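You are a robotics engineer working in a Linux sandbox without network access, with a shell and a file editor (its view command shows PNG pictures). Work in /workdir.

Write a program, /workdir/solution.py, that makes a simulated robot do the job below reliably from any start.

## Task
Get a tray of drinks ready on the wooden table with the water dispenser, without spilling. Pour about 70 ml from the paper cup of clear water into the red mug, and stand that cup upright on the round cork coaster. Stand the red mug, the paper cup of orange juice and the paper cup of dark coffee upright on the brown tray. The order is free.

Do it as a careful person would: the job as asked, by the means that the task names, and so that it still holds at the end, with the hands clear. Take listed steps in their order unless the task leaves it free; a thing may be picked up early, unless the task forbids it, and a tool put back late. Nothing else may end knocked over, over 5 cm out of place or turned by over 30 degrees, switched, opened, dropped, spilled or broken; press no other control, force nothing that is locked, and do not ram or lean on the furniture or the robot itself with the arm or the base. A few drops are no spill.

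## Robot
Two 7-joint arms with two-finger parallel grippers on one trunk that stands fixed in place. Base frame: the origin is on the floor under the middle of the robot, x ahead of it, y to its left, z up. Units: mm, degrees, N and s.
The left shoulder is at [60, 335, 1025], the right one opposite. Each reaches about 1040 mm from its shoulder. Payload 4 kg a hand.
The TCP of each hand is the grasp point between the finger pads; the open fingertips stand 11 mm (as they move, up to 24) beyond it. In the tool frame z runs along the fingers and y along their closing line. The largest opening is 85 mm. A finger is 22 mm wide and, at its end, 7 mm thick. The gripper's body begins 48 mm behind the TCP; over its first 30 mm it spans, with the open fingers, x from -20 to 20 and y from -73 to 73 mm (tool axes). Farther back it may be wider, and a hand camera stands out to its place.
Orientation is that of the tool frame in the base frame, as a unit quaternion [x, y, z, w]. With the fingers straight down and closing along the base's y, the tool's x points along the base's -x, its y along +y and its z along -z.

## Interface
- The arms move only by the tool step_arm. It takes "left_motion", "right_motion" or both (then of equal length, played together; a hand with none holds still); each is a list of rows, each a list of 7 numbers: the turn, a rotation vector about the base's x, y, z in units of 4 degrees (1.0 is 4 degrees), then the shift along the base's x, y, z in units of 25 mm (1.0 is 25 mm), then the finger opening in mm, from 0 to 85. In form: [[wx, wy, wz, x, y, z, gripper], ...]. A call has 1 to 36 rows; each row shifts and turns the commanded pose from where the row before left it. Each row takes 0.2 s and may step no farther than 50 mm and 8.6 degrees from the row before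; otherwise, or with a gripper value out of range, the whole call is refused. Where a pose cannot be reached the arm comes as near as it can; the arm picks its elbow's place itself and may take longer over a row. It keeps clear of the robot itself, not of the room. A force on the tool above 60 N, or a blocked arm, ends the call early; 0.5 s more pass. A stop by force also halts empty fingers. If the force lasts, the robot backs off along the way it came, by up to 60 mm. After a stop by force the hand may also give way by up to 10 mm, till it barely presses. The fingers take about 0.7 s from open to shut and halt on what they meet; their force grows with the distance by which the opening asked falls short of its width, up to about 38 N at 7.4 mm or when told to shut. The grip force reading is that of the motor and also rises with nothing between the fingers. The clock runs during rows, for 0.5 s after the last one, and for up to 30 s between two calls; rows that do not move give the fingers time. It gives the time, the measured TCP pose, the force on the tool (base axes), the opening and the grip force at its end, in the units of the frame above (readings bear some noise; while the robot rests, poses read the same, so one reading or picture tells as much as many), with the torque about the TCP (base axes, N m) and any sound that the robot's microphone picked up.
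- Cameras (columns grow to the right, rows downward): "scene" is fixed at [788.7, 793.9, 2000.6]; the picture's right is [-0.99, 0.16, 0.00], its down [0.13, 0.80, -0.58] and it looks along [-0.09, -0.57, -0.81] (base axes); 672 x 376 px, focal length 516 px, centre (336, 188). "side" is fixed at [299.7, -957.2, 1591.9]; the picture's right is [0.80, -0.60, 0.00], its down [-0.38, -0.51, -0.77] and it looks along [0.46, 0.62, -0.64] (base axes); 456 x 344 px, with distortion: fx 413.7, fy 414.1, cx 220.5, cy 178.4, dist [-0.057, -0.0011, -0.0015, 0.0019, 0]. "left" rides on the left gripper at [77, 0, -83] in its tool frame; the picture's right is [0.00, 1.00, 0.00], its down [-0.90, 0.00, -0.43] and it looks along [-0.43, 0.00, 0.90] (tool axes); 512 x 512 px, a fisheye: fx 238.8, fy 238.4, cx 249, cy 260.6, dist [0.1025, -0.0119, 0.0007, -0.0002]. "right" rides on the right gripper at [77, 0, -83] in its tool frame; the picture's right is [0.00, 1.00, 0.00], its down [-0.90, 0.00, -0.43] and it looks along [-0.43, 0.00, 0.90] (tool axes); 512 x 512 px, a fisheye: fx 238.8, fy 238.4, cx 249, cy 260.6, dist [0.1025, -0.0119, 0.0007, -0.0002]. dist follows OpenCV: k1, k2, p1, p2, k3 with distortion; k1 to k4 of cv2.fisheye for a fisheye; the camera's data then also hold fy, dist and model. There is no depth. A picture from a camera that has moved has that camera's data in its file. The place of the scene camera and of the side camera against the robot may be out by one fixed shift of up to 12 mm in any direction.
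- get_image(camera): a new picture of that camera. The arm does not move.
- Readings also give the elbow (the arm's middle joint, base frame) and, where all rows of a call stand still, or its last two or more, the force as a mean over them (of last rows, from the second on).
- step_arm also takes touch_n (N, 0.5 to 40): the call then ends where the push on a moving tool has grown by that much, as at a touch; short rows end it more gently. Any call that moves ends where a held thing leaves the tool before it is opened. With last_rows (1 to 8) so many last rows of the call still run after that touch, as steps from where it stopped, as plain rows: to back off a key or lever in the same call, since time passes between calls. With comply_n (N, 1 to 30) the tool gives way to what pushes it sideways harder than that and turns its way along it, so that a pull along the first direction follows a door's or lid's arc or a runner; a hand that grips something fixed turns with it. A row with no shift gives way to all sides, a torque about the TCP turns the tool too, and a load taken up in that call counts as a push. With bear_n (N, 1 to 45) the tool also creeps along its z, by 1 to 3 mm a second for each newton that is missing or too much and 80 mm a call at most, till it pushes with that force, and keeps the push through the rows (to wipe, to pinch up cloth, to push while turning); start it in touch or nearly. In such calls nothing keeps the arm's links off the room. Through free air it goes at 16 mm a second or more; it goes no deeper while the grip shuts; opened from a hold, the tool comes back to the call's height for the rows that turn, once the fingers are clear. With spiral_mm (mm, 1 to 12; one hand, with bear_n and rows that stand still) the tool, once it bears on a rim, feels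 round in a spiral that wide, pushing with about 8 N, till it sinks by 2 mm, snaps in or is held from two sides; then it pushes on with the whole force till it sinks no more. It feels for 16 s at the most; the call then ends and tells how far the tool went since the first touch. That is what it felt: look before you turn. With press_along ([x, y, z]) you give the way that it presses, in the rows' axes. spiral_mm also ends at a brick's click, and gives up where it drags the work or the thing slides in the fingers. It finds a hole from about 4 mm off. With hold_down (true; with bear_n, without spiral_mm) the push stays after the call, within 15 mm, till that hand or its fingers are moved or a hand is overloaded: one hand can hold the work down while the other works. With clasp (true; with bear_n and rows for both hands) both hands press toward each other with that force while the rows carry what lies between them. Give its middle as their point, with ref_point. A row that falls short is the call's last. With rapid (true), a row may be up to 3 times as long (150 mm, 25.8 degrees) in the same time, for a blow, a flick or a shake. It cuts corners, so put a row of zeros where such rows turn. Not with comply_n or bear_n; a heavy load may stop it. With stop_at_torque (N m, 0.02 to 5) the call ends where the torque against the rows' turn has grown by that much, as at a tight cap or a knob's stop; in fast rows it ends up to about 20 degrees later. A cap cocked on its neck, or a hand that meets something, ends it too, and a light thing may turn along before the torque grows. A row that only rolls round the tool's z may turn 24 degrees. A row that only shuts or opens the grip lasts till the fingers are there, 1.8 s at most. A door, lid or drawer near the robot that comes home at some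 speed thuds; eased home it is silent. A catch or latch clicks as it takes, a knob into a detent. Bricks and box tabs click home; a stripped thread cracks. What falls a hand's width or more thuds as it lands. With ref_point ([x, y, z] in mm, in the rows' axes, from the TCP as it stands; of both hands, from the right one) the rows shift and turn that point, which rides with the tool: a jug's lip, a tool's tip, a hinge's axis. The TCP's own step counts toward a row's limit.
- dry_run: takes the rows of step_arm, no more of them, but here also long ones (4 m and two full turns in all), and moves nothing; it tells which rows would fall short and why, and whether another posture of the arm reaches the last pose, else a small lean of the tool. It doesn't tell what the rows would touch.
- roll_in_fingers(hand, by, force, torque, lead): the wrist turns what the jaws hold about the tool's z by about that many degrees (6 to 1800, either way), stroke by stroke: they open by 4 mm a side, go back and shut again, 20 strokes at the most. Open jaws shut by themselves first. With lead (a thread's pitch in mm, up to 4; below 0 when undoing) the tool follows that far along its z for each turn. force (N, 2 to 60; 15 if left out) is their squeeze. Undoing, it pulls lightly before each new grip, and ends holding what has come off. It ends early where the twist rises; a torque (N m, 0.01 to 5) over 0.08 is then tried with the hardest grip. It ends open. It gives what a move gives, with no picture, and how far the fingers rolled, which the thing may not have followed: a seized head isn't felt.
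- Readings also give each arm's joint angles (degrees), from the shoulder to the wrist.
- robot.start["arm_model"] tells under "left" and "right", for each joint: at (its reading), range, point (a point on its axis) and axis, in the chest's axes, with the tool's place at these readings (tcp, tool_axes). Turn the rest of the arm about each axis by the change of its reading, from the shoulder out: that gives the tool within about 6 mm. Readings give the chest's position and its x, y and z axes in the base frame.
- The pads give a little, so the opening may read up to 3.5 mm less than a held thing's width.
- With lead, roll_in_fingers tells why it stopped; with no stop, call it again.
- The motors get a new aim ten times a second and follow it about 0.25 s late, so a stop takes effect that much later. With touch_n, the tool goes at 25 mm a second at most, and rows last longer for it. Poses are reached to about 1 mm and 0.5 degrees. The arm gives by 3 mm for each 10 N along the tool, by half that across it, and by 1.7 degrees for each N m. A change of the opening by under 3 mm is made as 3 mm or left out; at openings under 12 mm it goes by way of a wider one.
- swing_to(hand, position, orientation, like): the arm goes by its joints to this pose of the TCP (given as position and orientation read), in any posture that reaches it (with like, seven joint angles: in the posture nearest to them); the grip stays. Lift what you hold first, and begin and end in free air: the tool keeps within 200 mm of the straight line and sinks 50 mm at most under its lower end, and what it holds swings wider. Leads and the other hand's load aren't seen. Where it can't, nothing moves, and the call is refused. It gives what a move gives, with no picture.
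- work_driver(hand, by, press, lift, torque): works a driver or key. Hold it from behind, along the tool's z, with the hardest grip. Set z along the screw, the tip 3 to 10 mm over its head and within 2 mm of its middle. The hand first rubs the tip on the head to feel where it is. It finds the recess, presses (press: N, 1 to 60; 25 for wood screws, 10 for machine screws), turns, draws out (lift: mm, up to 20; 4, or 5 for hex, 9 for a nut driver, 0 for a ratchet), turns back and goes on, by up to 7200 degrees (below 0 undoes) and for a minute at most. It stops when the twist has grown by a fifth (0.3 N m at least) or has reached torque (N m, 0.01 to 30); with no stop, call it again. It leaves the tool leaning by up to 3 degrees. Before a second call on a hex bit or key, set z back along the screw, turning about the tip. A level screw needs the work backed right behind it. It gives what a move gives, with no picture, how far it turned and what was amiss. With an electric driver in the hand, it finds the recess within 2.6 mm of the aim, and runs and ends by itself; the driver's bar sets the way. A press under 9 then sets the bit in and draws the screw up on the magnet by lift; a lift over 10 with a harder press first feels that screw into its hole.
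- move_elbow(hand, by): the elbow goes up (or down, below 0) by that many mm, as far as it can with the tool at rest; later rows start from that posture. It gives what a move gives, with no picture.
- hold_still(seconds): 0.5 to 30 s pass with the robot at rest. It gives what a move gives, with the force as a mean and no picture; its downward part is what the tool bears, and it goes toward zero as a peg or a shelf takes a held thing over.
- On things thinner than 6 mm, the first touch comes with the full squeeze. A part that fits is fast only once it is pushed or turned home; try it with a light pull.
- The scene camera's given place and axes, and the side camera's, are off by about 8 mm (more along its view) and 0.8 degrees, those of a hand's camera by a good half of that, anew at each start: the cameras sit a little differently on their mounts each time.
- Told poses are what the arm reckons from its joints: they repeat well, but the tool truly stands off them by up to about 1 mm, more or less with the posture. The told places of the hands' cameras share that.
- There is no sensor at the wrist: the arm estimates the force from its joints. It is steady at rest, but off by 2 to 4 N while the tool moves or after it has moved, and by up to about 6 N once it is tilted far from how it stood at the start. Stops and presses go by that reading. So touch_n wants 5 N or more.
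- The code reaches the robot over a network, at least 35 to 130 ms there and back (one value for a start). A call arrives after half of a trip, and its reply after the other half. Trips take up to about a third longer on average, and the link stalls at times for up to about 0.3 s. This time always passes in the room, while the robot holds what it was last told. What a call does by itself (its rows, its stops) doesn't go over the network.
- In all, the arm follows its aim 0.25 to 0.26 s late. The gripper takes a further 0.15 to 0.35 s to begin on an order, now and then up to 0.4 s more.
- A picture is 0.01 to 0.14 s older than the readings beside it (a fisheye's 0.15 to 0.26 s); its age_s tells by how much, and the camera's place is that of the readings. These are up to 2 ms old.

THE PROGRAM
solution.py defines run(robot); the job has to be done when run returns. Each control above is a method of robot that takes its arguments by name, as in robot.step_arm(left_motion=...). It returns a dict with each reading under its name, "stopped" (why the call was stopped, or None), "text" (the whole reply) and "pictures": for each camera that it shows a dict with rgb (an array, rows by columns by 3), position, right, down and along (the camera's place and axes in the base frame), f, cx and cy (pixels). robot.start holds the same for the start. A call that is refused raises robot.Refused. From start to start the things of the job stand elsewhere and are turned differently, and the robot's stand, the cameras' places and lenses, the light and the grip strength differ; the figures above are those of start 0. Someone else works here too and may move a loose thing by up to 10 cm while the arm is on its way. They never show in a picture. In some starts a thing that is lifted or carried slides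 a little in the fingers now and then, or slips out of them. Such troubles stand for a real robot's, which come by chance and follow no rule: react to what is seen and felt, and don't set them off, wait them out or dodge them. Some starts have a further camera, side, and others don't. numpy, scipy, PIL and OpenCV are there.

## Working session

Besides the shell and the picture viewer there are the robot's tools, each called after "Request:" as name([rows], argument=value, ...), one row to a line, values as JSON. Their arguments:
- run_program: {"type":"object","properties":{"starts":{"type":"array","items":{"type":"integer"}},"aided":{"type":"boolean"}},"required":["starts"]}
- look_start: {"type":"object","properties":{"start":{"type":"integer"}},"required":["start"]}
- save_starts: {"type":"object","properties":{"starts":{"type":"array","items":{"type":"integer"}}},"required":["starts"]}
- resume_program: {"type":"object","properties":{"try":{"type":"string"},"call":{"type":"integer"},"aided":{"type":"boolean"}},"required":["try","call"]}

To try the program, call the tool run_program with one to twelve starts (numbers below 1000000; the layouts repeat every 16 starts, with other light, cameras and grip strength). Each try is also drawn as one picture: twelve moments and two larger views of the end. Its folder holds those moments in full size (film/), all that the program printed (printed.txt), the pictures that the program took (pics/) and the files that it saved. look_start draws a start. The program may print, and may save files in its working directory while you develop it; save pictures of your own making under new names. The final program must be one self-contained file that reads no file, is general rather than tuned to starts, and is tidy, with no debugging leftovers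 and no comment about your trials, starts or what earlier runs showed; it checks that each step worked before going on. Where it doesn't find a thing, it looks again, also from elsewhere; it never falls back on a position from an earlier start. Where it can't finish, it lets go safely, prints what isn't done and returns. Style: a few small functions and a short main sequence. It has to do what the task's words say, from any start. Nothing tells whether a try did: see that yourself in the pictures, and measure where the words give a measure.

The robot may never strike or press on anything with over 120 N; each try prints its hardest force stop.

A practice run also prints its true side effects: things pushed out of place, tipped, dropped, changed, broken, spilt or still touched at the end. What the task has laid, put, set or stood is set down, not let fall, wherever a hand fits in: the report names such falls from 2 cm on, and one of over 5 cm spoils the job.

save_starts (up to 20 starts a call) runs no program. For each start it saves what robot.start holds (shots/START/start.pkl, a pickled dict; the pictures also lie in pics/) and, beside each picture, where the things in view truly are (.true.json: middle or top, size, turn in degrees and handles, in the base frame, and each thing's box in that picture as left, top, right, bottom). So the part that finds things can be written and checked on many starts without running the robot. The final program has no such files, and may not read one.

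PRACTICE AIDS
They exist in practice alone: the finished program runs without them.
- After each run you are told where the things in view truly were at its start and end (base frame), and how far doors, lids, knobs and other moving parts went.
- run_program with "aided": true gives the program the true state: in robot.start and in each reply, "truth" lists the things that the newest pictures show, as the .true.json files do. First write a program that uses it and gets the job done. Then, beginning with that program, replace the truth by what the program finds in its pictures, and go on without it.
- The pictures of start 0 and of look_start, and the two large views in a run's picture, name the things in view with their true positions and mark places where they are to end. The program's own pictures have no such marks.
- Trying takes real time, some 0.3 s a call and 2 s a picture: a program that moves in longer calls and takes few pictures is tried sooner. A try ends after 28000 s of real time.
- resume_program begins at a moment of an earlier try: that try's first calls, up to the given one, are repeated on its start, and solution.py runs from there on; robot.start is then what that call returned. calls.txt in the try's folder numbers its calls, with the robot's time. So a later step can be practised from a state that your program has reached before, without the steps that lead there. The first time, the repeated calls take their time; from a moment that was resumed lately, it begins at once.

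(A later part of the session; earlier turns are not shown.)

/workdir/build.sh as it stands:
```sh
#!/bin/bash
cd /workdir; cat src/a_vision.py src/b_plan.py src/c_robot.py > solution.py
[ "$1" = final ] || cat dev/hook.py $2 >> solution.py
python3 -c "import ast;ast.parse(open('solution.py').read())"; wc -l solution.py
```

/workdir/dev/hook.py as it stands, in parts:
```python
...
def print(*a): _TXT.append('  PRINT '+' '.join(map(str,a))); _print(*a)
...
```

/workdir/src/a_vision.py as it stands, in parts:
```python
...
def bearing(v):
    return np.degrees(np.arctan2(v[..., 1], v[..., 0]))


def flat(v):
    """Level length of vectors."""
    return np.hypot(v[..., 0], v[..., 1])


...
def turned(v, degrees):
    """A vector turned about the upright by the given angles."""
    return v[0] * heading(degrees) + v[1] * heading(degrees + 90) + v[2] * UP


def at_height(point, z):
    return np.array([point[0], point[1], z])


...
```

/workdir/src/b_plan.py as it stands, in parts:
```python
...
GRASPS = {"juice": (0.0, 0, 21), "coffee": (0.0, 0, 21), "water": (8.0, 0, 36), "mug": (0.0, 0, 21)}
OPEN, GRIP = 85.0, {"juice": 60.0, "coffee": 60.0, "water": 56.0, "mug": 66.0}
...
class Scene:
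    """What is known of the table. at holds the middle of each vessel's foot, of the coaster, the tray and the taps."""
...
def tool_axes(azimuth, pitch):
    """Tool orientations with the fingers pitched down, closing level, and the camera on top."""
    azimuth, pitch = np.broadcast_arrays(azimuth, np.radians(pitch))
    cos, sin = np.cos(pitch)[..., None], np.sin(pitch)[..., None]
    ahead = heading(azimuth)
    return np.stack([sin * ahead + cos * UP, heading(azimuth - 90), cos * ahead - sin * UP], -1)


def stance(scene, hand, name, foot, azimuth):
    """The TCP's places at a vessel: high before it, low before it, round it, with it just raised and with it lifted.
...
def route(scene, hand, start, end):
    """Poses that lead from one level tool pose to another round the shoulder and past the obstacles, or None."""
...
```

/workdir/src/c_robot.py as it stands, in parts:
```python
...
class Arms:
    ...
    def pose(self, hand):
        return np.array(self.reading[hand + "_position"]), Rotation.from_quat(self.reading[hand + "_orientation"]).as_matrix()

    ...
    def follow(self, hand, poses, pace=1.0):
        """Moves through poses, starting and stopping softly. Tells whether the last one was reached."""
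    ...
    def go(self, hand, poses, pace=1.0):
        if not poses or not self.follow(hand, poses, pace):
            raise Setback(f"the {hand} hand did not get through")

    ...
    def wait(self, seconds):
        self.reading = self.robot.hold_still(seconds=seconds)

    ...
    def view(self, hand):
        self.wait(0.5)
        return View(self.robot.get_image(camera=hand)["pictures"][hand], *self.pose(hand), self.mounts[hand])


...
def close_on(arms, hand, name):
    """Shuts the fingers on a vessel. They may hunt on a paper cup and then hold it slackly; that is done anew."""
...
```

```bash
cd /workdir && cat src/a_vision.py; cat dev/hook.py
```

```text
import contextlib
import copy
from collections import Counter, namedtuple

import cv2
import numpy as np
from scipy import ndimage
from scipy.optimize import least_squares
from scipy.spatial.transform import Rotation, Slerp

UP = np.array([0.0, 0.0, 1.0])
TABLE = 750.0
CUP_R, CUP_H = 36.5, 80.0
MUG_R, MUG_H = 39.0, 95.0
COASTER_R, COASTER_H = 50.0, 6.0
TRAY_HALF, TRAY_CORNER, TRAY_RIM, TRAY_FLOOR = (105.0, 60.0), 45.0, 20.0, 4.0
TAP_HEIGHT, TAP_SPACING = 139.0, 94.0
HANDLE_WAYS = np.arange(0, 360, 4)
GRIPPER_OUTLINE = ([0, 0.28, 0.3, 0.44, 0.62, 0.86, 1.1], [0.58, 0.58, 0.11, 0.12, 0.33, 0.35, 0.62])
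KNUCKLE_HOLES = np.array([[20.6, side * y, z] for side in (-1, 1) for y, z in ((29.3, -59.2), (23.7, -65.7))])


# ---------------------------------------------------------------- geometry

def heading(degrees):
    """Level unit vectors in the given directions."""
    a = np.radians(degrees)
    return np.stack([np.cos(a), np.sin(a), 0 * a], -1)


def bearing(v):
    return np.degrees(np.arctan2(v[..., 1], v[..., 0]))


def flat(v):
    """Level length of vectors."""
    return np.hypot(v[..., 0], v[..., 1])


def wrap(degrees, period=360):
    return (degrees + period / 2) % period - period / 2


def turn(rotvec):
    return Rotation.from_rotvec(rotvec, degrees=True).as_matrix()


def turned(v, degrees):
    """A vector turned about the upright by the given angles."""
    return v[0] * heading(degrees) + v[1] * heading(degrees + 90) + v[2] * UP


def at_height(point, z):
    return np.array([point[0], point[1], z])


def grid(centre, half, step):
    """A level square of points; rows run along x, columns along y."""
    line = np.arange(-half, half + step / 2, step)
    x, y = np.meshgrid(line, line, indexing="ij")
    return np.asarray(centre) + np.dstack([x, y, 0 * x])


def outline(radius, half=(0, 0), yaw=0.0):
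    """Points and outward normals of a level rectangle with round corners, by default a circle."""
    ways = heading(np.arange(0, 360, 5))
    points = ways / abs(ways).max(1, keepdims=True) * [half[0] + radius, half[1] + radius, 0]
    core = np.clip(points, [-half[0], -half[1], 0], [*half, 0])
    out = (points - core) / flat(points - core)[:, None]
    return (core + radius * out) @ turn(yaw * UP).T, out @ turn(yaw * UP).T


# ---------------------------------------------------------------- seeing

class View:
    """A hand camera's picture; mount is that camera's correction (shift, turn) in tool axes.

    colour holds the logarithms of green, red/green and blue/green, each less the value of the wooden table.
    """

    def __init__(self, picture, tcp, axes, mount):
        self.picture, self.tcp, self.axes, self.mount = picture, tcp, axes, mount
        rgb = cv2.GaussianBlur(picture["rgb"].astype(np.float32), (0, 0), 0.7) + 4
        self.white = np.log(np.minimum(rgb[..., 0], rgb[..., 2]))
        r, g, b = np.moveaxis(np.log(cv2.GaussianBlur(rgb, (0, 0), 0.7)), 2, 0)
        colour = np.dstack([g, r - g, b - g])
        wood = (abs(r - g - 0.07) < 0.1) & (abs(b - g + 0.36) < 0.14) & (g > 3.6)
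        self.colour = colour - (np.median(colour[wood], 0) if wood.sum() > 500 else np.float32([4.5, 0.07, -0.31]))

    @property
    def eye(self):
        return np.asarray(self.picture["position"]) + self.axes @ self.mount[:3]

    @property
    def azimuth(self):
        return bearing(self.axes[:, 1]) + 90

    def pixels(self, points):
        p = self.picture
        twist = turn(self.axes @ self.mount[3:])
        c = (points - self.eye) @ twist @ np.column_stack([p["right"], p["down"], p["along"]])
        off = flat(c) + 1e-9
        angle = np.minimum(np.arctan2(off, c[..., 2]), 1.5)
        scale = angle * np.polyval([*p["dist"][::-1], 1], angle ** 2) / off
        return np.stack([p["cx"] + p["f"] * scale * c[..., 0], p["cy"] + p["fy"] * scale * c[..., 1]], -1)

    def sample(self, image, points):
        uv = self.pixels(points).astype(np.float32)
        values = cv2.remap(image, uv.reshape(-1, uv.shape[-2], 2), None, cv2.INTER_LINEAR)
        return values.reshape(uv.shape[:-1] + image.shape[2:])

    def sees(self, points):
        """Whether points lie in the lens's circle and are not hidden by the open gripper."""
        p = self.picture
        uv = self.pixels(points)
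        off = (uv - [p["cx"], p["cy"]]) / p["f"]
        clear = off[..., 1] < np.interp(abs(off[..., 0]), *GRIPPER_OUTLINE)
        return clear & (flat(off) < 1.16) & (abs(uv - 255.5) < 252).all(-1)

    def pixel_size(self, point):
        return np.linalg.norm(point - self.eye) / self.picture["f"]

    def steepness(self, point):
        return (self.eye[2] - point[2]) / np.linalg.norm(point - self.eye)


def edge_offsets(view, image, ring, out, reach):
    """For each point of a ring, how far outward the image falls most steeply, and how steeply."""
    steps = np.linspace(-reach, reach, 41)
    profile = view.sample(image, ring[:, None] + steps[:, None] * out[:, None])
    fall = -ndimage.gaussian_filter1d(profile, 1.5, order=1, mode="nearest") * np.hanning(45)[2:-2] ** 0.3
    best = np.clip(fall.argmax(1), 1, 39)
    a, b, c = (fall[np.arange(len(best)), best + i] for i in (-1, 0, 1))
    shift = np.clip(0.5 * (a - c) / np.minimum(a - 2 * b + c, -1e-9), -1, 1)
    return steps[best] + shift * reach / 20, b * 20 / reach


def robust_fit(basis, values, usable, spread):
    """A linear fit that disregards stray values. Gives its coefficients and which values it fits."""
    weight = usable * 1.0
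    for _ in range(6):
        coefficients = np.linalg.lstsq(basis * weight[:, None], values * weight, rcond=None)[0]
        miss = (values - basis @ coefficients) / spread
        weight = usable / (1 + miss ** 2)
    return coefficients, usable & (abs(miss) < 1.3)


def fit_outline(view, image, centre, radius, half=(0, 0), yaw=0.0, slack=5, oval=False):
    """Fits an outline to where the image falls. Gives centre, radius, yaw and the share of it that was seen."""
    pixel, squash = view.pixel_size(centre), np.zeros(2)
    for reach in (slack + pixel, 2 + 1.5 * pixel, 1 + 1.5 * pixel):
        ring, out = outline(radius, half, yaw)
        bulges = oval * heading(2 * bearing(out))[:, :2]
        basis = np.column_stack([out[:, :2], np.ones(len(out)), np.cross(ring, out)[:, 2].round(6), bulges])
        ring = centre + ring + out * (bulges @ squash)[:, None]
        offset, fall = edge_offsets(view, image, ring, out, reach)
        good = view.sees(ring) & (fall * pixel > 0.015)
        if good.sum() < 20:
            return centre, radius, yaw, 0.0
        change, fits = robust_fit(basis, offset, good, 0.3 + 0.4 * pixel + 0.01 * half[0])
        centre, radius, yaw, squash = centre + [*change[:2], 0], radius + change[2], yaw + np.degrees(change[3]), squash + change[4:]
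        if not 20 < radius < 70 or flat(squash) > 5:
            return centre, radius, yaw, 0.0
    return centre, radius, yaw, fits.mean()


def outline_matches(view, image, z, radius, half=(0, 0), yaws=(0.0,), step=2.5, least=0.42):
    """(centre, yaw) of the places at height z where the image falls outward along an outline, best first."""
    points = grid(at_height(view.eye, z), min(1.9 * (view.eye[2] - z), 800), step)
    gx, gy = np.gradient(cv2.GaussianBlur(view.sample(image, points), (0, 0), 0.8))
    weight = view.sees(points) / (np.hypot(gx, gy) + 0.02)
    size = int((np.hypot(*half) + radius) / step) + 4
    scores = []
    for yaw in yaws:
        ring, out = outline(radius, half, yaw)
        kernel = np.zeros((2 * size + 1, 2 * size + 1, 3))
        np.add.at(kernel, tuple((ring[:, :2] / step + size).round().astype(int).T), -out / len(out))
        kernel = cv2.GaussianBlur(kernel, (0, 0), 0.7)
        scores.append(cv2.filter2D(gx * weight, -1, kernel[..., 0]) + cv2.filter2D(gy * weight, -1, kernel[..., 1]))
    score, which = np.max(scores, 0), np.argmax(scores, 0)
    peaks = (score == ndimage.maximum_filter(score, 15)) & (score > least)
    return [(points[peaks][i], yaws[which[peaks][i]]) for i in np.argsort(-score[peaks])[:12]]


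def name_rim(view, centre, radius):
    """Tells by the colours on, in and under a rim whose it is."""
    pixel = view.pixel_size(centre)
    rim = np.median(view.sample(view.colour, centre + outline(radius - 1.5 - pixel)[0]), 0)
    edge = np.median(view.sample(view.colour, centre + outline(radius + 0.3 * pixel)[0]), 0)
    disc = grid(centre, 26, 2)
    inside = view.sample(view.colour, disc)[flat(disc - centre) < 27]
    near_side = centre + (radius - 5) * heading(bearing(view.eye - centre) + np.linspace(-40, 40, 9))
    wall = np.median(view.sample(view.colour, near_side - np.linspace(14, 40, 6)[:, None, None] * UP), (0, 1))
    light, red, blue = inside.T
    if not (rim[0] > -0.6 and 0.08 < rim[2] < 0.42):
        return None
    if np.mean(blue < -0.3) > 0.12:
        return "juice"
    if np.mean((light < rim[0] - 0.5) & (rim[1] + 0.06 < red) & (red < 0.4) & (blue > -0.1)) > 0.1 and wall[1] < 0.3:
        return "coffee"
    if wall[1] > 0.3 or edge[1] > 0.07:
        return "mug" if np.mean(red > 0.2) < 0.1 and (rim[1] > -0.035 or edge[1] > 0.12) else None
    if edge[1] < -0.065:
        return "other mug" if wall[1] < -0.22 else None
    if np.mean(red < rim[1] - 0.05) > 0.07 and rim[1] < -0.035 and rim[2] < 0.27:
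        return "water"


def find_vessels(view, known=()):
    """The rim centres of the cups and mugs that a picture shows, by name.

    The rim of one that leans or is dented shows oval. A rim whose colours tell nothing takes the name of the known (name, place) at which it is.
    """
    found = {}
    for z, edge, names in ((TABLE + CUP_H, CUP_R, ("water", "juice", "coffee")), (TABLE + MUG_H, MUG_R, ("mug", "other mug"))):
        for start, _ in outline_matches(view, view.white, z, edge + 0.5, least=0.3):
            centre, radius, _, share = fit_outline(view, view.white, start, edge)
            if share <= 0.7 and view.pixel_size(start) < 1.5:
                centre, radius, _, share = fit_outline(view, view.white, start, edge, oval=True)
                share -= 0.1
            steep = view.steepness(centre)
            if share > 0.7 and steep > 0.5 and abs(radius - edge) < 5:
                name = name_rim(view, centre, radius) or next((n for n, place in known if n in names and flat(place - centre) < 15), None)
                if name in names and share * steep > found.get(name, (0,))[0]:
                    found[name] = share * steep, centre
    return {name: centre for name, (_, centre) in found.items()}


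def rim_in_hand(view, name):
    """The centre of the rim between the fingers and its width across them as a share of its length; or None.

    A gripped paper cup is oval, so its distance from the camera is told by its length along the fingers.
    """
    radius, parts = size(name)[0], heading(np.arange(-150, 151, 5))[:, :2]
    ways = heading(view.azimuth + np.array([0, 90]))
    centre, out = view.tcp + turned(GRASPS[name], view.azimuth), parts @ ways
    tries = np.mgrid[-21:13:1.5, -4.5:5:1.5, 0.6:1.15:0.025, 0.75:1.01:0.05].reshape(4, -1).T
    tries[:, 2:] = radius * tries[:, 2:3] * np.column_stack([np.ones(len(tries)), tries[:, 3]])
    rings = centre + (tries[:, None, :2] + tries[:, None, 2:] * parts) @ ways
    bright = cv2.GaussianBlur(view.white, (0, 0), 1.2)
    crest = view.sample(bright, rings - 1.3 * out)
    contrast = np.minimum(crest - view.sample(bright, rings + 1.5 * out), 3 * (crest - view.sample(bright, rings - 4.5 * out)) + 0.1)
    shape = tries[np.clip(contrast, -0.1, 0.25).mean(1).argmax()]
    for reach in (2.5, 1.5):
        offset, fall = edge_offsets(view, view.white, centre + (shape[:2] + shape[2:] * parts) @ ways, out, reach)
        change, fits = robust_fit(np.column_stack([parts, parts ** 2]), offset, fall > 0.03, 0.4)
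        shape = shape + change
    if fits.mean() > 0.55:
        return view.eye + (centre + shape[:2] @ ways - view.eye) * radius / shape[2], shape[3] / shape[2]


def inner_radius(depth):
    """The paper cup's, so far under its rim."""
    return 33.7 - 0.12 * depth


def water_depth(view, rim, oval):
    """How far the water in the held cup stands under its rim, or None. The cup may lean a little."""
    blue = cv2.GaussianBlur(view.colour[..., 2] - view.colour[..., 1], (0, 0), 0.7)
    parts, ways = heading(np.arange(0, 360, 5))[:, :2], heading(view.azimuth + np.array([0, 90]))
    out, spokes = parts @ ways, (parts * [1, oval]) @ ways

    def line(shape, wider=0.0):
        depth, shift = shape[..., None, 2:], shape[..., None, :2] @ ways
        return rim - depth * UP + shift + inner_radius(depth) * spokes + wider * out

    def shows(points):
        through = view.eye + (points - view.eye) * (rim[2] - view.eye[2]) / (points[..., 2:] - view.eye[2]) - rim
        return flat(through @ ways.T / [1, oval]) < CUP_R - 5

    tries = np.mgrid[-15:10, -3:4, 12:74:1.5].reshape(3, -1).T
    step = np.clip(view.sample(blue, line(tries, -1.2)) - view.sample(blue, line(tries, 1.2)), -0.03, 0.1)
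    score = np.mean(step * shows(line(tries)), 1)
    shape = tries[score.argmax()]
    for reach in (2.5, 2, 2):
        offset, fall = edge_offsets(view, blue, line(shape), out, reach)
        change, fits = robust_fit(np.column_stack([parts, np.sum(out * spokes, 1)]), offset, shows(line(shape)) & (fall > 0.01), 0.55)
        sink = -change[2] / (0.12 + inner_radius(shape[2]) / (view.eye[2] - rim[2] + shape[2]))
        ray = line(shape).mean(0) - view.eye
        shape = shape + [*(change[:2] + sink * ways @ ray / -ray[2]), sink]
    return shape[2] if score.max() > 0.024 and fits.mean() > 0.4 else None


def handle_votes(view, rim):
    """For each of HANDLE_WAYS, how much the picture speaks for the mug's handle standing out that way."""
    profile = np.array([[52, -19], [58, -19], [64, -22], [69, -28], [71, -36], [71, -44], [69, -52]])
    points = rim + heading(HANDLE_WAYS)[:, None] * profile[:, :1] + UP * profile[:, 1:]
    ray = points - view.eye
    crossings = [view.eye + ray * (rim[2] - depth - view.eye[2]) / ray[..., 2:] for depth in np.linspace(0, MUG_H, 12)]
    beside = flat(np.array(crossings) - rim).min(0) > MUG_R + 2 + 1.5 * view.pixel_size(rim)
    light, red, _ = np.moveaxis(view.sample(view.colour, points), -1, 0)
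    handle = view.sees(points) & beside & (red > 0.3) & (light + red > -0.75)
    narrow = handle & ~np.roll(handle, 7, 0) & ~np.roll(handle, -7, 0)
    votes = narrow.sum(1) - 0.7 * np.sum(view.sees(points) & beside & (red < 0.2), 1)
    return ndimage.gaussian_filter1d(votes, 1, mode="wrap") / view.pixel_size(rim)


def shows_wood(view, points):
    light, red, blue = np.moveaxis(view.sample(view.colour, points), -1, 0)
    return view.sees(points) & (light > -0.5) & (abs(red) < 0.06) & (abs(blue) < 0.11)


def shows_tray(view, points):
    light, red, blue = np.moveaxis(view.sample(view.colour, points), -1, 0)
    return view.sees(points) & (light < -0.15) & (0.07 < red) & (red < 0.3) & (blue > 0)


def find_coaster(view):
    """The middle of the coaster's top, or None."""
    cork = cv2.GaussianBlur(2 * np.minimum(view.colour[..., 1], 0.15), (0, 0), 1)
    for start, _ in outline_matches(view, cork, TABLE + COASTER_H, COASTER_R, least=0.3):
        centre, radius, _, share = fit_outline(view, cork, start, COASTER_R)
        light, red, blue = np.median(view.sample(view.colour, centre + outline(COASTER_R - 6)[0]), 0)
        coloured = light > -0.7 and 0.08 < red < 0.28 and -0.2 < blue < 0.08
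        juice = np.mean(view.sample(view.colour, grid(centre, 30, 5))[..., 2] < -0.3) > 0.1
        on_wood = shows_wood(view, centre + outline(COASTER_R + 12)[0]).mean() > 0.3
        if share > 0.5 and abs(radius - COASTER_R) < 3 and view.steepness(centre) > 0.5 and coloured and on_wood and not juice:
            return centre


def find_tray(view, known=None):
    """The middle of the tray's floor and the direction of its long side, or None.

    Where much of it is hidden the fit is ambiguous, and counts only if it confirms the known place.
    """
    brown = cv2.GaussianBlur(2 * np.minimum(view.colour[..., 1], 0.12) + np.clip(view.colour[..., 2], -0.2, 0.2), (0, 0), 1)
    ends = abs(outline(TRAY_CORNER, TRAY_HALF)[1][:, 0]) > 0.7
    for start, yaw in outline_matches(view, brown, TABLE + TRAY_RIM, TRAY_CORNER, TRAY_HALF, np.arange(0, 180, 6), 5, 0.25):
        centre, radius, yaw, share = fit_outline(view, brown, start, TRAY_CORNER, TRAY_HALF, yaw, 10)
        inner, outer = (centre + outline(TRAY_CORNER + wider, TRAY_HALF, yaw)[0] for wider in (-10, 22))
        border = shows_tray(view, inner) & shows_wood(view, outer)
        stray = shows_wood(view, inner) | shows_tray(view, inner) & shows_tray(view, outer)
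        seen = min(share - 0.2, border.mean(), border[ends].mean())
        enough = 0.25 if known is not None and flat(centre - known) < 10 else 0.45
        if seen > enough and abs(radius - TRAY_CORNER) < 4 and stray.mean() < 0.1:
            return at_height(centre, TABLE + TRAY_FLOOR), yaw


def find_taps(views):
    """The point between the dispenser's pink and blue tap labels, or None."""
    points = grid([700, -300, TABLE + TAP_HEIGHT], 800, 4)
    side = np.array([0, TAP_SPACING / 2, 0])
    score = 0
    for view in views:
        pink, between, blue = (view.sample(view.colour, points + k * side) for k in (1, 0, -1))
        fits = (pink[..., 1] > 0.35) & (pink[..., 2] > 0.22) & (pink[..., 0] > -0.6) & (abs(between[..., 1]) < 0.2)
        score = score + ndimage.gaussian_filter(1.0 * (fits & (blue[..., 1] < -0.2) & (blue[..., 2] > 0.6)), 2)
    return points[np.unravel_index(score.argmax(), score.shape)] if score.max() > 0.4 else None


def find_holes(view):
    """Pixels of the four dark holes in the open gripper's knuckles; NaN for one that does not show."""
    image = cv2.GaussianBlur(view.white, (0, 0), 1.3)
    around = [np.roll(image, np.round(8 * h[:2]).astype(int), (0, 1)) for h in heading(np.arange(0, 360, 30))]
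    dot = ndimage.maximum_filter(np.clip(np.min(around, 0) - image, 0, 0.5), 5)
    shifts = np.mgrid[-16:16, -16:16, -16:16].reshape(3, -1).T
    holes = view.tcp + (KNUCKLE_HOLES[:, None] + shifts) @ view.axes.T
    score = view.sample(dot, holes.reshape(-1, 32, 3)).reshape(4, -1)
    best = np.argmax(score.sum(0) - 0.002 * np.linalg.norm(shifts, axis=1))
    spots = view.pixels(holes[:, best])
    dark = cv2.GaussianBlur(image, (0, 0), 5) - image
    for spot in list(spots) * 6:
        patch = cv2.getRectSubPix(dark, (13, 13), tuple(spot))
        spot += np.array(ndimage.center_of_mass(np.maximum(patch - 0.4 * patch.max(), 1e-6))[::-1]) - 6
    spots[(score[:, best] < 0.25) | (spots[:, 1] > 503)] = np.nan
    return spots


def calibrate(views, mounts):
    """Corrects the cameras' mounts so that the grippers show where they are and all views agree on the rims."""
    holes = [(view, find_holes(view)) for view in {id(view.mount): view for view in views}.values()]

    def misfit(x, sightings):
        for mount, values in zip(mounts, x[:12].reshape(2, 6)):
            mount[:] = values
        errors = [np.nan_to_num(view.pixels(view.tcp + KNUCKLE_HOLES @ view.axes.T) - uv).ravel() / 0.5 for view, uv in holes]
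        errors += [(view.pixels(at_height(x[12 + 2 * i:], z)) - uv) / spread for view, i, z, uv, spread in sightings]
        return np.concatenate([*errors, x[:12] / np.tile([4, 4, 6, 0.4, 0.4, 0.4], 2)])

    x = least_squares(misfit, np.zeros(12), loss="soft_l1", args=([],)).x
    found = [(view, name, rim) for view in views for name, rim in find_vessels(view).items()]
    names = sorted({name for _, name, _ in found})
    x = np.concatenate([x, *(np.median([rim[:2] for _, n, rim in found if n == name], 0) for name in names)])
    sightings = [(view, names.index(name), rim[2], view.pixels(rim), 0.3 + 0.5 / view.pixel_size(rim)) for view, name, rim in found]
    for loss in ("soft_l1", "cauchy"):
        x = least_squares(misfit, x, loss=loss, args=(sightings,)).x
    misfit(x, sightings)


# ======== dev hook
import pickle as _pk, traceback as _tb, sys as _sys, time as _tm
_LOG=[]; _TXT=[]
np.set_printoptions(precision=1,suppress=True,linewidth=250)
class _Proxy:
    def __init__(s,r): s._r=r; s.start=r.start; s.Refused=r.Refused; s.last=r.start; s.n=0
    def __getattr__(s,k):
        f=getattr(s._r,k)
        def g(**kw):
            fr=_sys._getframe(1); st=[]
            while fr and len(st)<5: st.append('%s:%d'%(fr.f_code.co_name,fr.f_lineno)); fr=fr.f_back
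            s.n+=1
            try: r=f(**kw)
            except Exception as e: _TXT.append('%d REFUSED %s %s'%(s.n,k,e)); raise
            if k=='get_image':
                p=r['pictures'][kw['camera']]
                _LOG.append(dict(n=s.n,cam=kw['camera'],pic=dict(p),last={a:b for a,b in s.last.items() if a not in('pictures','arm_model')},truth=r.get('truth'),stack=st))
                _TXT.append('%d pic %s %s'%(s.n,kw['camera'],st[1:3]))
            elif k=='dry_run': _TXT.append('%d dry %s'%(s.n,r['text'][:300].replace('\n',' ')))
            else:
                s.last=r; h=kw.get('hand') or ('left' if 'left_motion' in kw else 'right' if 'right_motion' in kw else None)
                if h: _TXT.append('%d %.1f %s %s %s F%s gap %s/%s q%s e%d %s %s'%(s.n,r['t'],k,h,r[h+'_position'],r[h+'_wrist_force'],r[h+'_finger_gap'],r[h+'_gripper_force'],np.round(r[h+'_joint angles']).astype(int).tolist(),r[h+'_elbow'][2],r['stopped'] or '',[x for x in st if x[:3] not in('fol','go:')][:2]))
                ex=[l for l in r['text'].split('\n') if l and not l.startswith(('t:','left_','right_','chest')) and 'joints allow' not in l]
                if k=='hold_still': _TXT.append('%d %.1f hold %s'%(s.n,r['t'],' '.join('%s/%s'%(r[h+'_finger_gap'],r[h+'_gripper_force']) for h in SHOULDER if r[h+'_finger_gap']<84)))
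                if ex and (h or 'heard' in r['text']): _TXT.append('     ! '+' / '.join(ex)[:300])
            return r
        return g
def _wrap(name,show):
    f=globals().get(name)
    if f is None: return
    def g(*a,**k):
        r=f(*a,**k); t=show(r,*a,**k)
        if t: _TXT.append('  > '+t)
        return r
    globals()[name]=g
_wrap('next_job',lambda r,*a:'JOB %s %s p%d az%d %s c%d'%(r.hand,r.name,r.pitch,r.azimuth,r.place,r.cost))
_wrap('note',lambda r,scene,*a,**k:'note '+' '.join('%s%s'%(n,scene.at[n].round(1)) for n in sorted(r))+' handle %d'%scene.handle)
_wrap('calibrate',lambda r,v,m:_LOG.append(dict(mounts=[x.copy() for x in m])))
_wrap('water_depth',lambda r,*a:'depth %s'%(r and round(r,2)))
_wrap('tip',lambda r,*a:'TIP %s %s'%(r,np.round(a[3:],1)))
_wrap('read_level',lambda r,a,s,h:'LEVEL %.1f poured %.1f'%(r,s.poured_ml))
_wrap('see_grasp',lambda r,v,n:'inhand %s %s'%(n,r and '%s %.2f'%(r[0].round(1),r[2])))
_run=run; _print=print
def print(*a): _TXT.append('  PRINT '+' '.join(map(str,a))); _print(*a)
def run(robot):
    try: _run(_Proxy(robot))
    except Exception: _TXT.append(_tb.format_exc()); _print(_tb.format_exc()[-500:])
    open('log.txt','w').write('\n'.join(_TXT)); _pk.dump(_LOG,open('log.pkl','wb'))
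def _mul(r,view,scene):
    rim=scene.at["mug"]+MUG_H*UP; c,rad,_,sh=fit_outline(view,view.white,rim,MUG_R); return 'UNDERLIP %s %s r%.1f sh%.2f'%(r,(c-rim).round(1),rad,sh)
_wrap('mug_under_lip',_mul)
```

```bash
cd /workdir && sed -n 1,70p runs/033_start334/calls.txt | cut -c1-200; cat runs/035_start334/printed.txt; cat dev/inh.py; cat dev/cl.py
```

```text
1 2.8 s step_arm
2 11.9 s swing_to
3 14.7 s step_arm
4 24.1 s swing_to
5 25.1 s step_arm
6 26.2 s hold_still
7 26.3 s get_image
8 28.7 s step_arm
9 29.9 s hold_still
10 30.1 s get_image
11 34.5 s step_arm
12 38.0 s swing_to
13 39.0 s step_arm
14 40.1 s hold_still
15 40.2 s get_image
16 42.7 s step_arm
17 43.8 s hold_still
18 43.9 s get_image
19 48.4 s step_arm
20 49.5 s hold_still
21 49.6 s get_image
22 50.7 s step_arm
23 54.2 s swing_to
24 59.0 s dry_run
25 66.6 s step_arm
26 67.7 s hold_still
27 67.8 s get_image
28 69.9 s step_arm
29 71.1 s hold_still
30 71.2 s get_image
31 74.2 s step_arm
32 75.3 s hold_still
33 75.5 s get_image
34 77.3 s step_arm
35 78.7 s step_arm
36 79.8 s hold_still
37 81.0 s hold_still
38 82.1 s hold_still
39 83.2 s hold_still
40 84.3 s hold_still
41 84.4 s get_image
42 86.2 s step_arm
43 87.3 s hold_still
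44 87.4 s get_image
45 89.8 s step_arm
46 90.9 s hold_still
47 91.0 s get_image
48 92.4 s hold_still
49 92.5 s get_image
50 93.9 s hold_still
51 94.0 s get_image
52 94.5 s dry_run
53 97.7 s step_arm
54 98.8 s hold_still
55 99.9 s hold_still
56 101.0 s hold_still
57 102.1 s hold_still
58 103.2 s hold_still
59 103.3 s get_image
60 104.8 s hold_still
61 104.9 s get_image
62 106.2 s hold_still
63 106.3 s get_image
64 107.8 s hold_still
65 109.0 s hold_still
66 110.1 s hold_still
67 111.2 s hold_still
68 112.6 s step_arm
69 112.7 s dry_run
70 114.9 s step_arm
start 94.5 [769.  58. 919.] (array([ 4., -2.,  9.]), 1) 55.6 2.3 None
0 97.7 [576. 298. 990.] (array([   1., -177.,  263.]), 0) 56.1 0.0 STOP
import sys; sys.path[:0]=['dev']
from lg import *
run,a,b=sys.argv[1],int(sys.argv[2]),int(sys.argv[3])
E,m=load(run)
for e in E:
    if not a<=e['n']<=b: continue
    v=view(e,m); c=held_truth(e,v); h=e['cam']
    if c: print(e['n'],((np.array(c['centre'])-v.tcp)@v.axes).round().astype(int),'t%d'%c['tilt'],'y%d'%np.degrees(np.arcsin(abs(v.axes[2,1]))),end=' | ')
print()
"""compact log: cl.py RUN a b [q]  |  cl.py RUN (summary)"""
import sys,re
L=open('/workdir/runs/%s/log.txt'%sys.argv[1]).read().split('\n')
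L=[re.sub(r'stops so far: \d+( / )?','',l) for l in L]; L=[l for l in L if l.strip()!='!']
n=0; out=[]; hold=[]
if len(sys.argv)<3:
    for l in L:
        m=re.match(r'(\d+) ',l); n=int(m[1]) if m else n
        if re.search(r'JOB|TIP|LEVEL|PRINT|REFUSED|Error| ! ',l):
            t=l.strip(' >!').replace('stopped in row','stop').replace(': the held thing left the tool; the commanded pose is now the measured one',' LEFT').replace(' hand)',')').replace('PRINT Trying again: ','AGAIN ')
            out.append(('\n' if 'JOB' in l else '')+'%d %s'%(n,re.sub(r' +',' ',t)[:110]))
    print(' | '.join(out)); sys.exit()
a,b=int(sys.argv[2]),int(sys.argv[3]); Q=len(sys.argv)>4
for l in L:
    m=re.match(r'(\d+) ',l); n=int(m[1]) if m else n
    if not a<=n<=b or ' pic ' in l or 'every row' in l: continue
    if ' hold' in l[:16]: hold.append(l.split('hold')[1].strip()); continue
    if any(hold): out.append('h '+','.join(hold))
    hold=[]
    m=re.match(r'(\d+) ([\d.]+) (\w+) (\w+) (\[.*?\]) F(\[.*?\]) gap (\S+) q(\[.*?\]) e(\d+) (.*?) (\[.*)',l)
    if m:
        p=[round(x) for x in eval(m[5])]; fn=re.findall(r"'(\w+):",m[11]); F=eval(m[6])
        out.append('%s t%s %s%s%s g%s%s%s'%(m[1],m[2],fn[0] if fn else '',str(p).replace(' ',''),' F%s'%str([round(x) for x in F]).replace(' ','') if max(map(abs,F))>6 else '',m[7],' q'+m[8].replace(' ','') if Q else '',''))
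    else: out.append(re.sub(r' +',' ',l.strip(' >!').replace('stopped in row','STOP').replace(': the held thing left the tool; the commanded pose is now the measured one',' LEFT'))[:150])
print(' | '.join(out))
```

```bash
cd /workdir && cat > dev/e_rep.py <<'E'
def _run(robot):
    arms,scene=Arms(robot),Scene(); h='left'; arms.opening[h]=56.0; scene.at['taps']=np.array([830.,-182,889])
    def say(t):
        r=arms.reading; tcp,B=arms.pose(h); c=[t for t in r.get('truth') or [] if t['name']=='paper cup' and 'centre' in t]
        c=c and min(c,key=lambda t:flat(np.array(t['centre'])-tcp))
        print(t,r['t'],tcp.round(),c and (((np.array(c['centre'])-tcp)@B).round(),c['tilt']),r[h+'_finger_gap'],r[h+'_gripper_force'],r['stopped'] and 'STOP')
    say('start'); a=arms.pose(h); b=(at_height([605,15],990)-turned((170,-230,0),-30),tool_axes(-30,50))
    for k in range(3):
        arms.follow(h,route(scene,h,arms.pose(h),(b,a)[k%2]),0.37); say(k)
        if arms.reading['stopped']: print(arms.reading['text'][:200]); break
E
./build.sh dev dev/e_rep.py; python3 dev/cl.py 033_start334 30 60; grep -n "stopped" runs/033_start334/log.txt | head -3 | cut -c1-400
```

```text
1342 solution.py
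note coffee[943. 192.2 750. ] water[776. 56.1 750. ] handle 244 | 31 t74.2 approach[768,60,793] g85.3/0.0 | inhand water [ 8.5 -1.2 35. ] 1.01 | 34 t77.3 grip[768,60,794] g66.4/0.1 | 35 t78.7 grip[769,59,795] g56.1/3.5 | h 55.6/2.5,55.6/2.3,55.6/2.1,55.6/2.5,55.6/2.4 | inhand water [ 9.4 0.5 35.3] 0.90 | 42 t86.2 carry[768,59,808] g55.6/1.5 | h 55.6/1.6 | inhand water [ 9.1 0.4 35.7] 0.90 | 45 t89.8 carry[769,58,919] g55.6/2.5 | h 55.6/1.8 | inhand water [ 9.1 0.3 36. ] 0.90 | h 55.6/1.9 | inhand water [ 9.1 0.3 35.9] 0.90 | depth 30.81 | h 55.6/2.4 | inhand water [ 9.1 0.4 35.8] 0.90 | depth 30.78 | LEVEL 30.8 poured 0.0 | 53 t97.7 travel[575,301,990] g56.1/0.1 | heard: thud / STOP 13 (left hand) LEFT | h 56.1/0.2 | heard: thud | h 56.1/0.1,56.1/0.1,56.1/0.0,56.1/0.1 | inhand water None
70:53 97.7 step_arm left [575.4, 300.7, 989.9] F[-0.7, 4.1, 0.4] gap 56.1/0.1 q[-59, 30, -65, 114, 15, 18, 22] e1392 stopped in row 13 (left hand): the held thing left the tool; the commanded pose is now the measured one ['travel:868', 'look_for:959']
71:     ! heard: thud / stopped in row 13 (left hand): the held thing left the tool; the commanded pose is now the measured one
351:276 437.9 step_arm right [650.5, -198.3, 808.0] F[-3.5, -0.1, 1.7] gap 66.8/2.8 q[18, 46, 6, 122, 0, -38, -6] e1315 stopped in row 1 (right hand): the held thing left the tool; the commanded pose is now the measured one ['grip:817', 'close_on:1035']
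```

Request:
resume_program(try="033_start334", call=52, aided=true)

```text
start 334: the program ran to its end; ended at 114 s after 3 calls; force stops 0; side effects: cup is still touched; picture: runs/036_start334/film.png
truly, at the start (base frame, mm): paper cup middle [776.0, 57.0, 790.0], turned 43.0 degrees; mug middle [597.0, 1.0, 797.0], turned -116.0 degrees; coaster top [623.0, 199.0, 756.0], turned 137.0 degrees; tray top [664.0, -535.0, 754.0], turned -141.0 degrees; paper cup middle [813.0, 365.0, 790.0], turned 64.0 degrees; paper cup middle [944.0, 193.0, 790.0], turned 98.0 degrees; coaster middle [623.0, 199.0, 753.0], turned 137.0 degrees; hot tap lever middle [843.0, -135.0, 913.0], turned to -0.0 degrees (shut 0.0, open 13.0)
truly, at the end (base frame, mm): paper cup middle [583.0, 294.0, 978.0], turned 33.0 degrees; mug middle [597.0, 1.0, 797.0], turned -116.0 degrees; coaster top [623.0, 199.0, 756.0], turned 137.0 degrees; tray top [664.0, -535.0, 754.0], turned -141.0 degrees; paper cup middle [813.0, 365.0, 790.0], turned 64.0 degrees; paper cup middle [944.0, 193.0, 790.0], turned 98.0 degrees; coaster middle [623.0, 199.0, 753.0], turned 137.0 degrees
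truly, parts that move: hot tap lever turns from 0 (shut) to 13 (open) degrees: -0 at the start, -0 to -0 on the way, -0 at the end; cold tap lever turns from 0 (shut) to 13 (open) degrees: -0 at the start, -0 to -0 on the way, -0 at the end; dispenser power switch turns from -12 (shut) to 12 (open) degrees: -12 at the start, -12 to -12 on the way, -12 at the end; dispenser heat switch turns from -12 (shut) to 12 (open) degrees: -12 at the start, -12 to -12 on the way, -12 at the end
start 94.5 [769.  58. 919.] (array([ 4., -2.,  9.]), 1) 55.6 2.3 None
0 101.1 [573. 299. 991.] (array([-0., -0., 16.]), 8) 55.6 2.4 None
1 107.8 [769.  59. 918.] (array([ 1., -1., 17.]), 8) 55.6 3.0 None
2 114.4 [573. 299. 990.] (array([ 1., -0., 17.]), 8) 55.6 2.9 None
```

```bash
cd /workdir && python3 dev/cl.py 026_start9 | cut -c1-900; python3 dev/cl.py 033_start334 23 31; cat > dev/e_rep2.py <<'E'
V=dict(pitch=50,grasp=(8.0,0,36),ask=54.0,pace=1.0,az=-20)
def _run(robot):
    arms,scene=Arms(robot),Scene(); h='left'; scene.at['taps']=np.array([830.,-182,889]); scene.at['water']=np.array([776.,56.5,750])
    GRASPS['water']=V['grasp']; GRIP['water']=V['ask']
    def say(t):
        r=arms.reading; tcp,B=arms.pose(h); c=[t for t in r.get('truth') or [] if t['name']=='paper cup' and 'centre' in t]
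        c=c and min(c,key=lambda t:flat(np.array(t['centre'])-tcp))
        print(t,r['t'],tcp.round(),c and (turned(np.array(c['centre'])-tcp,-bearing(B[:,1])-90).round(),c['tilt']),r[h+'_finger_gap'],r[h+'_gripper_force'],r['stopped'] and 'STOP')
    az=round(bearing(arms.pose(h)[1][:,1])+90); B=tool_axes(az,V['pitch']); s=stance(scene,h,'water',scene.at['water'],az)
    if V['pitch']!=50 or V['grasp']!=(8,0,36): arms.go(h,[(s.around,B)],0.5)
    close_on(arms,h,'water'); arms.view(h); say('shut')
    arms.follow(h,[(s.raised,B)],0.15); arms.wait(1); arms.follow(h,[(s.lifted,B)],1); arms.wait(4); say('lifted')
    a=arms.pose(h); b=(at_height([605,15],990)-turned((170,-230,0),-30),tool_axes(-30,V['pitch']))
    for k in range(3):
        arms.follow(h,route(scene,h,arms.pose(h),(b,a)[k%2]),V['pace']); say(k)
        if arms.reading['stopped']: break
E
./build.sh dev dev/e_rep2.py
```

```text
24 JOB right water p40 az30 [649.7 143.9 756. ] c0 | 52 LEVEL 28.5 poured 0.0 | 65 TIP True [-20. -65. 32.4 58.4] | 69 LEVEL 47.0 poured 49.4 | 76 TIP True [-20. -65. 38. 59.5] | 80 LEVEL 50.8 poured 58.6 | 87 TIP True [-20. -65. 38. 58.2] | 91 LEVEL 50.6 poured 58.2 | 98 TIP True [-20. -65. 38. 62.] | 102 LEVEL 53.6 poured 65.3 | 108 heard: thud / stop 10 (right) LEFT | 122 PRINT Setback: the water has left the fingers | 
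275 JOB right juice p40 az50 [ 753.5 -571.3 754. ] c0 | 301 stop 16 (right) LEFT | 
332 JOB left coffee p30 az-50 [ 665.3 -437.1 754. ] c26 | 
385 JOB right mug p50 az30 [ 648.3 -541.3 754. ] c11 | 450 PRINT Poured 65 ml of 70 ml. | 450 PRINT Not done: the water does not stand ready on the coaster.
23 t54.2 swing[251,-862,1094] g85.3/0.1 | note coaster[622.1 199.4 756. ] coffee[942. 193.9 750. ] juice[811.3 364.9 750. ] mug[604.5 15.9 750. ] other mug[1049.8 300.3 750. ] water[775.6 57.5 | note coaster[622. 200. 756.] coffee[941.4 193.9 750. ] juice[811.3 364.9 750. ] mug[604.9 17.6 750. ] other mug[1049.8 300.3 750. ] tray[ 662.3 -529.3 | note coaster[622. 200. 756.] coffee[941.4 193.9 750. ] juice[811.3 364.9 750. ] mug[604.9 17.6 750. ] other mug[1049.8 300.3 750. ] tray[ 663.8 -534.3 | note coaster[622. 200. 756.] coffee[941.4 193.9 750. ] juice[811.3 364.9 750. ] mug[604.2 18.1 750. ] other mug[1049.8 300.3 750. ] tray[ 663.8 -534.3 | note tray[ 664.2 -536.3 754. ] handle 244 | JOB left water p50 az-20 [622. 200. 756.] c15 | 25 t66.6 approach[715,79,918] g85.3/0.1 | note coffee[943.1 192.2 750. ] water[775.7 56. 750. ] handle 244 | 28 t69.9 approach[716,78,865] g85.3/0.1 | note coffee[943. 192.2 750. ] water[776. 56.1 750. ] handle 244 | 31 t74.2 approach[768,60,793] g85.3/0.0
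1348 solution.py
```

Request:
resume_program(try="033_start334", call=33, aided=true)

```text
start 334: the program ran to its end; ended at 103 s after 15 calls; force stops 0; side effects: cup is still touched; picture: runs/037_start334/film.png
truly, at the start (base frame, mm): paper cup middle [776.0, 57.0, 790.0], turned 43.0 degrees; mug middle [597.0, 1.0, 797.0], turned -116.0 degrees; coaster top [623.0, 199.0, 756.0], turned 137.0 degrees; tray top [664.0, -535.0, 754.0], turned -141.0 degrees; paper cup middle [813.0, 365.0, 790.0], turned 64.0 degrees; paper cup middle [944.0, 193.0, 790.0], turned 98.0 degrees; coaster middle [623.0, 199.0, 753.0], turned 137.0 degrees; hot tap lever middle [843.0, -135.0, 913.0], turned to -0.0 degrees (shut 0.0, open 13.0)
truly, at the end (base frame, mm): paper cup middle [580.0, 296.0, 981.0], turned 34.0 degrees; mug middle [597.0, 1.0, 797.0], turned -116.0 degrees; coaster top [623.0, 199.0, 756.0], turned 137.0 degrees; tray top [664.0, -535.0, 754.0], turned -141.0 degrees; paper cup middle [813.0, 365.0, 790.0], turned 64.0 degrees; paper cup middle [944.0, 193.0, 790.0], turned 98.0 degrees; coaster middle [623.0, 199.0, 753.0], turned 137.0 degrees
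truly, parts that move: hot tap lever turns from 0 (shut) to 13 (open) degrees: -0 at the start, -0 to -0 on the way, -0 at the end; cold tap lever turns from 0 (shut) to 13 (open) degrees: -0 at the start, -0 to -0 on the way, -0 at the end; dispenser power switch turns from -12 (shut) to 12 (open) degrees: -12 at the start, -12 to -12 on the way, -12 at the end; dispenser heat switch turns from -12 (shut) to 12 (open) degrees: -12 at the start, -12 to -12 on the way, -12 at the end
shut 83.7 [768.  59. 794.] (array([ 9.,  1., -4.]), 0) 54.0 3.6 None
lifted 93.7 [768.  60. 919.] (array([ 9.,  1., -4.]), 1) 54.0 3.5 None
0 97.0 [573. 299. 990.] (array([ 8.,  1., -9.]), 5) 54.0 3.9 None
1 100.2 [768.  60. 918.] (array([ 9.,  1., -9.]), 5) 54.0 3.3 None
2 103.4 [572. 299. 991.] (array([ 8.,  1., -9.]), 4) 54.0 3.8 None
```

```bash
cd /workdir; python3 dev/cl.py 026_start9 34 112 | cut -c1-3500
```

```text
inhand water [13.5 -0.9 39.4] 0.99 | 35 t76.8 grip[793,57,790] g65.2/0.1 | 36 t78.0 grip[793,57,791] g55.5/3.6 | h 55.2/2.2,55.2/2.3,55.2/2.5,55.2/2.0,55.2/2.0 | inhand water [14.1 -0.6 39.2] 0.91 | 43 t85.0 carry[793,56,805] g55.2/1.8 | h 54.8/1.4 | inhand water [17.6 -0.6 35.7] 0.92 | 46 t88.7 carry[793,57,920] g54.8/2.0 | h 54.8/1.2 | inhand water [17.4 -0.4 35.5] 0.93 | h 54.8/2.1 | inhand water [17.3 -0.4 35.6] 0.93 | depth 28.53 | h 54.8/1.6 | inhand water [17.4 -0.4 35.5] 0.93 | depth 28.47 | LEVEL 28.5 poured 0.0 | 54 t97.4 travel[562,-362,990] g54.8/1.6 | h 54.8/1.9 | note coaster[649.7 143.9 756. ] mug[593.3 -77.1 750. ] handle 60 | 58 t104.4 travel[573,-22,919] g54.8/1.5 | 59 t106.7 swing[571,-10,885] g55.2/1.9 | h 55.2/2.3 | 62 t113.8 swing[572,-13,891] g54.8/1.9 | h 55.2/2.0 | 64 t122.0 swing[572,-23,919] g54.8/1.8 | h 54.8/1.6 | TIP True [-20. -65. 32.4 58.4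] | h 54.8/1.5 | inhand water [24.3 0.6 31.8] 0.96 | depth 46.97 | h 54.8/1.6 | inhand water [24.4 0.6 31.8] 0.96 | depth 47.0 | LEVEL 47.0 poured 49.4 | 70 t129.4 swing[565,-11,890] g55.2/1.7 | h 55.2/1.7 | 73 t135.5 swing[565,-16,894] g55.2/1.5 | h 55.2/1.5 | 75 t143.7 swing[566,-22,924] g54.8/1.9 | h 54.8/1.7 | TIP True [-20. -65. 38. 59.5] | h 54.8/2.1 | inhand water [27.9 0.7 27.9] 1.00 | depth 50.96 | h 54.8/1.7 | inhand water [27.9 0.7 28. ] 1.00 | depth 50.57 | LEVEL 50.8 poured 58.6 | 81 t151.4 swing[562,-12,893] g54.8/1.9 | h 54.8/2.3 | 84 t157.4 swing[563,-19,897] g55.2/2.0 | h 55.2/1.4 | 86 t165.6 swing[562,-20,927] g54.8/1.8 | h 54.8/1.0 | TIP True [-20. -65. 38. 58.2] | h 54.8/1.2 | inhand water [27.7 0.5 29. ] 0.99 | depth 50.8 | h 54.8/1.6 | inhand water [27.6 0.5 29.1] 0.99 | depth 50.34 | LEVEL 50.6 poured 58.2 | 92 t173.2 swing[562,-12,893] g55.2/0.8 | h 54.8/0.9 | 95 t179.7 swing[562,-20,898] g55.2/1.3 | h 55.2/1.7 | 97 t188.2 swing[563,-19,926] g54.8/1.3 | h 54.8/1.5 | TIP True [-20. -65. 38. 62.] | h 54.8/1.3 | inhand water [27.5 0.5 28.4] 0.99 | depth 53.56 | h 54.8/2.0 | inhand water [27.6 0.5 28.4] 0.99 | depth 53.61 | LEVEL 53.6 poured 65.3 | 104 t197.2 travel[569,-130,990] g54.8/1.7 | h 54.8/1.4 | note coaster[649. 140.8 756. ] coffee[860.4 159.9 750. ] handle 60 | 108 t201.4 travel[637,106,938] g54.5/0.0 | heard: thud / STOP 10 (right hand) LEFT
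```

```bash
cd /workdir && sed -i '1s/.*/V=dict(pitch=50,grasp=(8.0,0,36),ask=56.0,pace=1.0)/' dev/e_rep2.py && ./build.sh dev dev/e_rep2.py
```

```text
1348 solution.py
```

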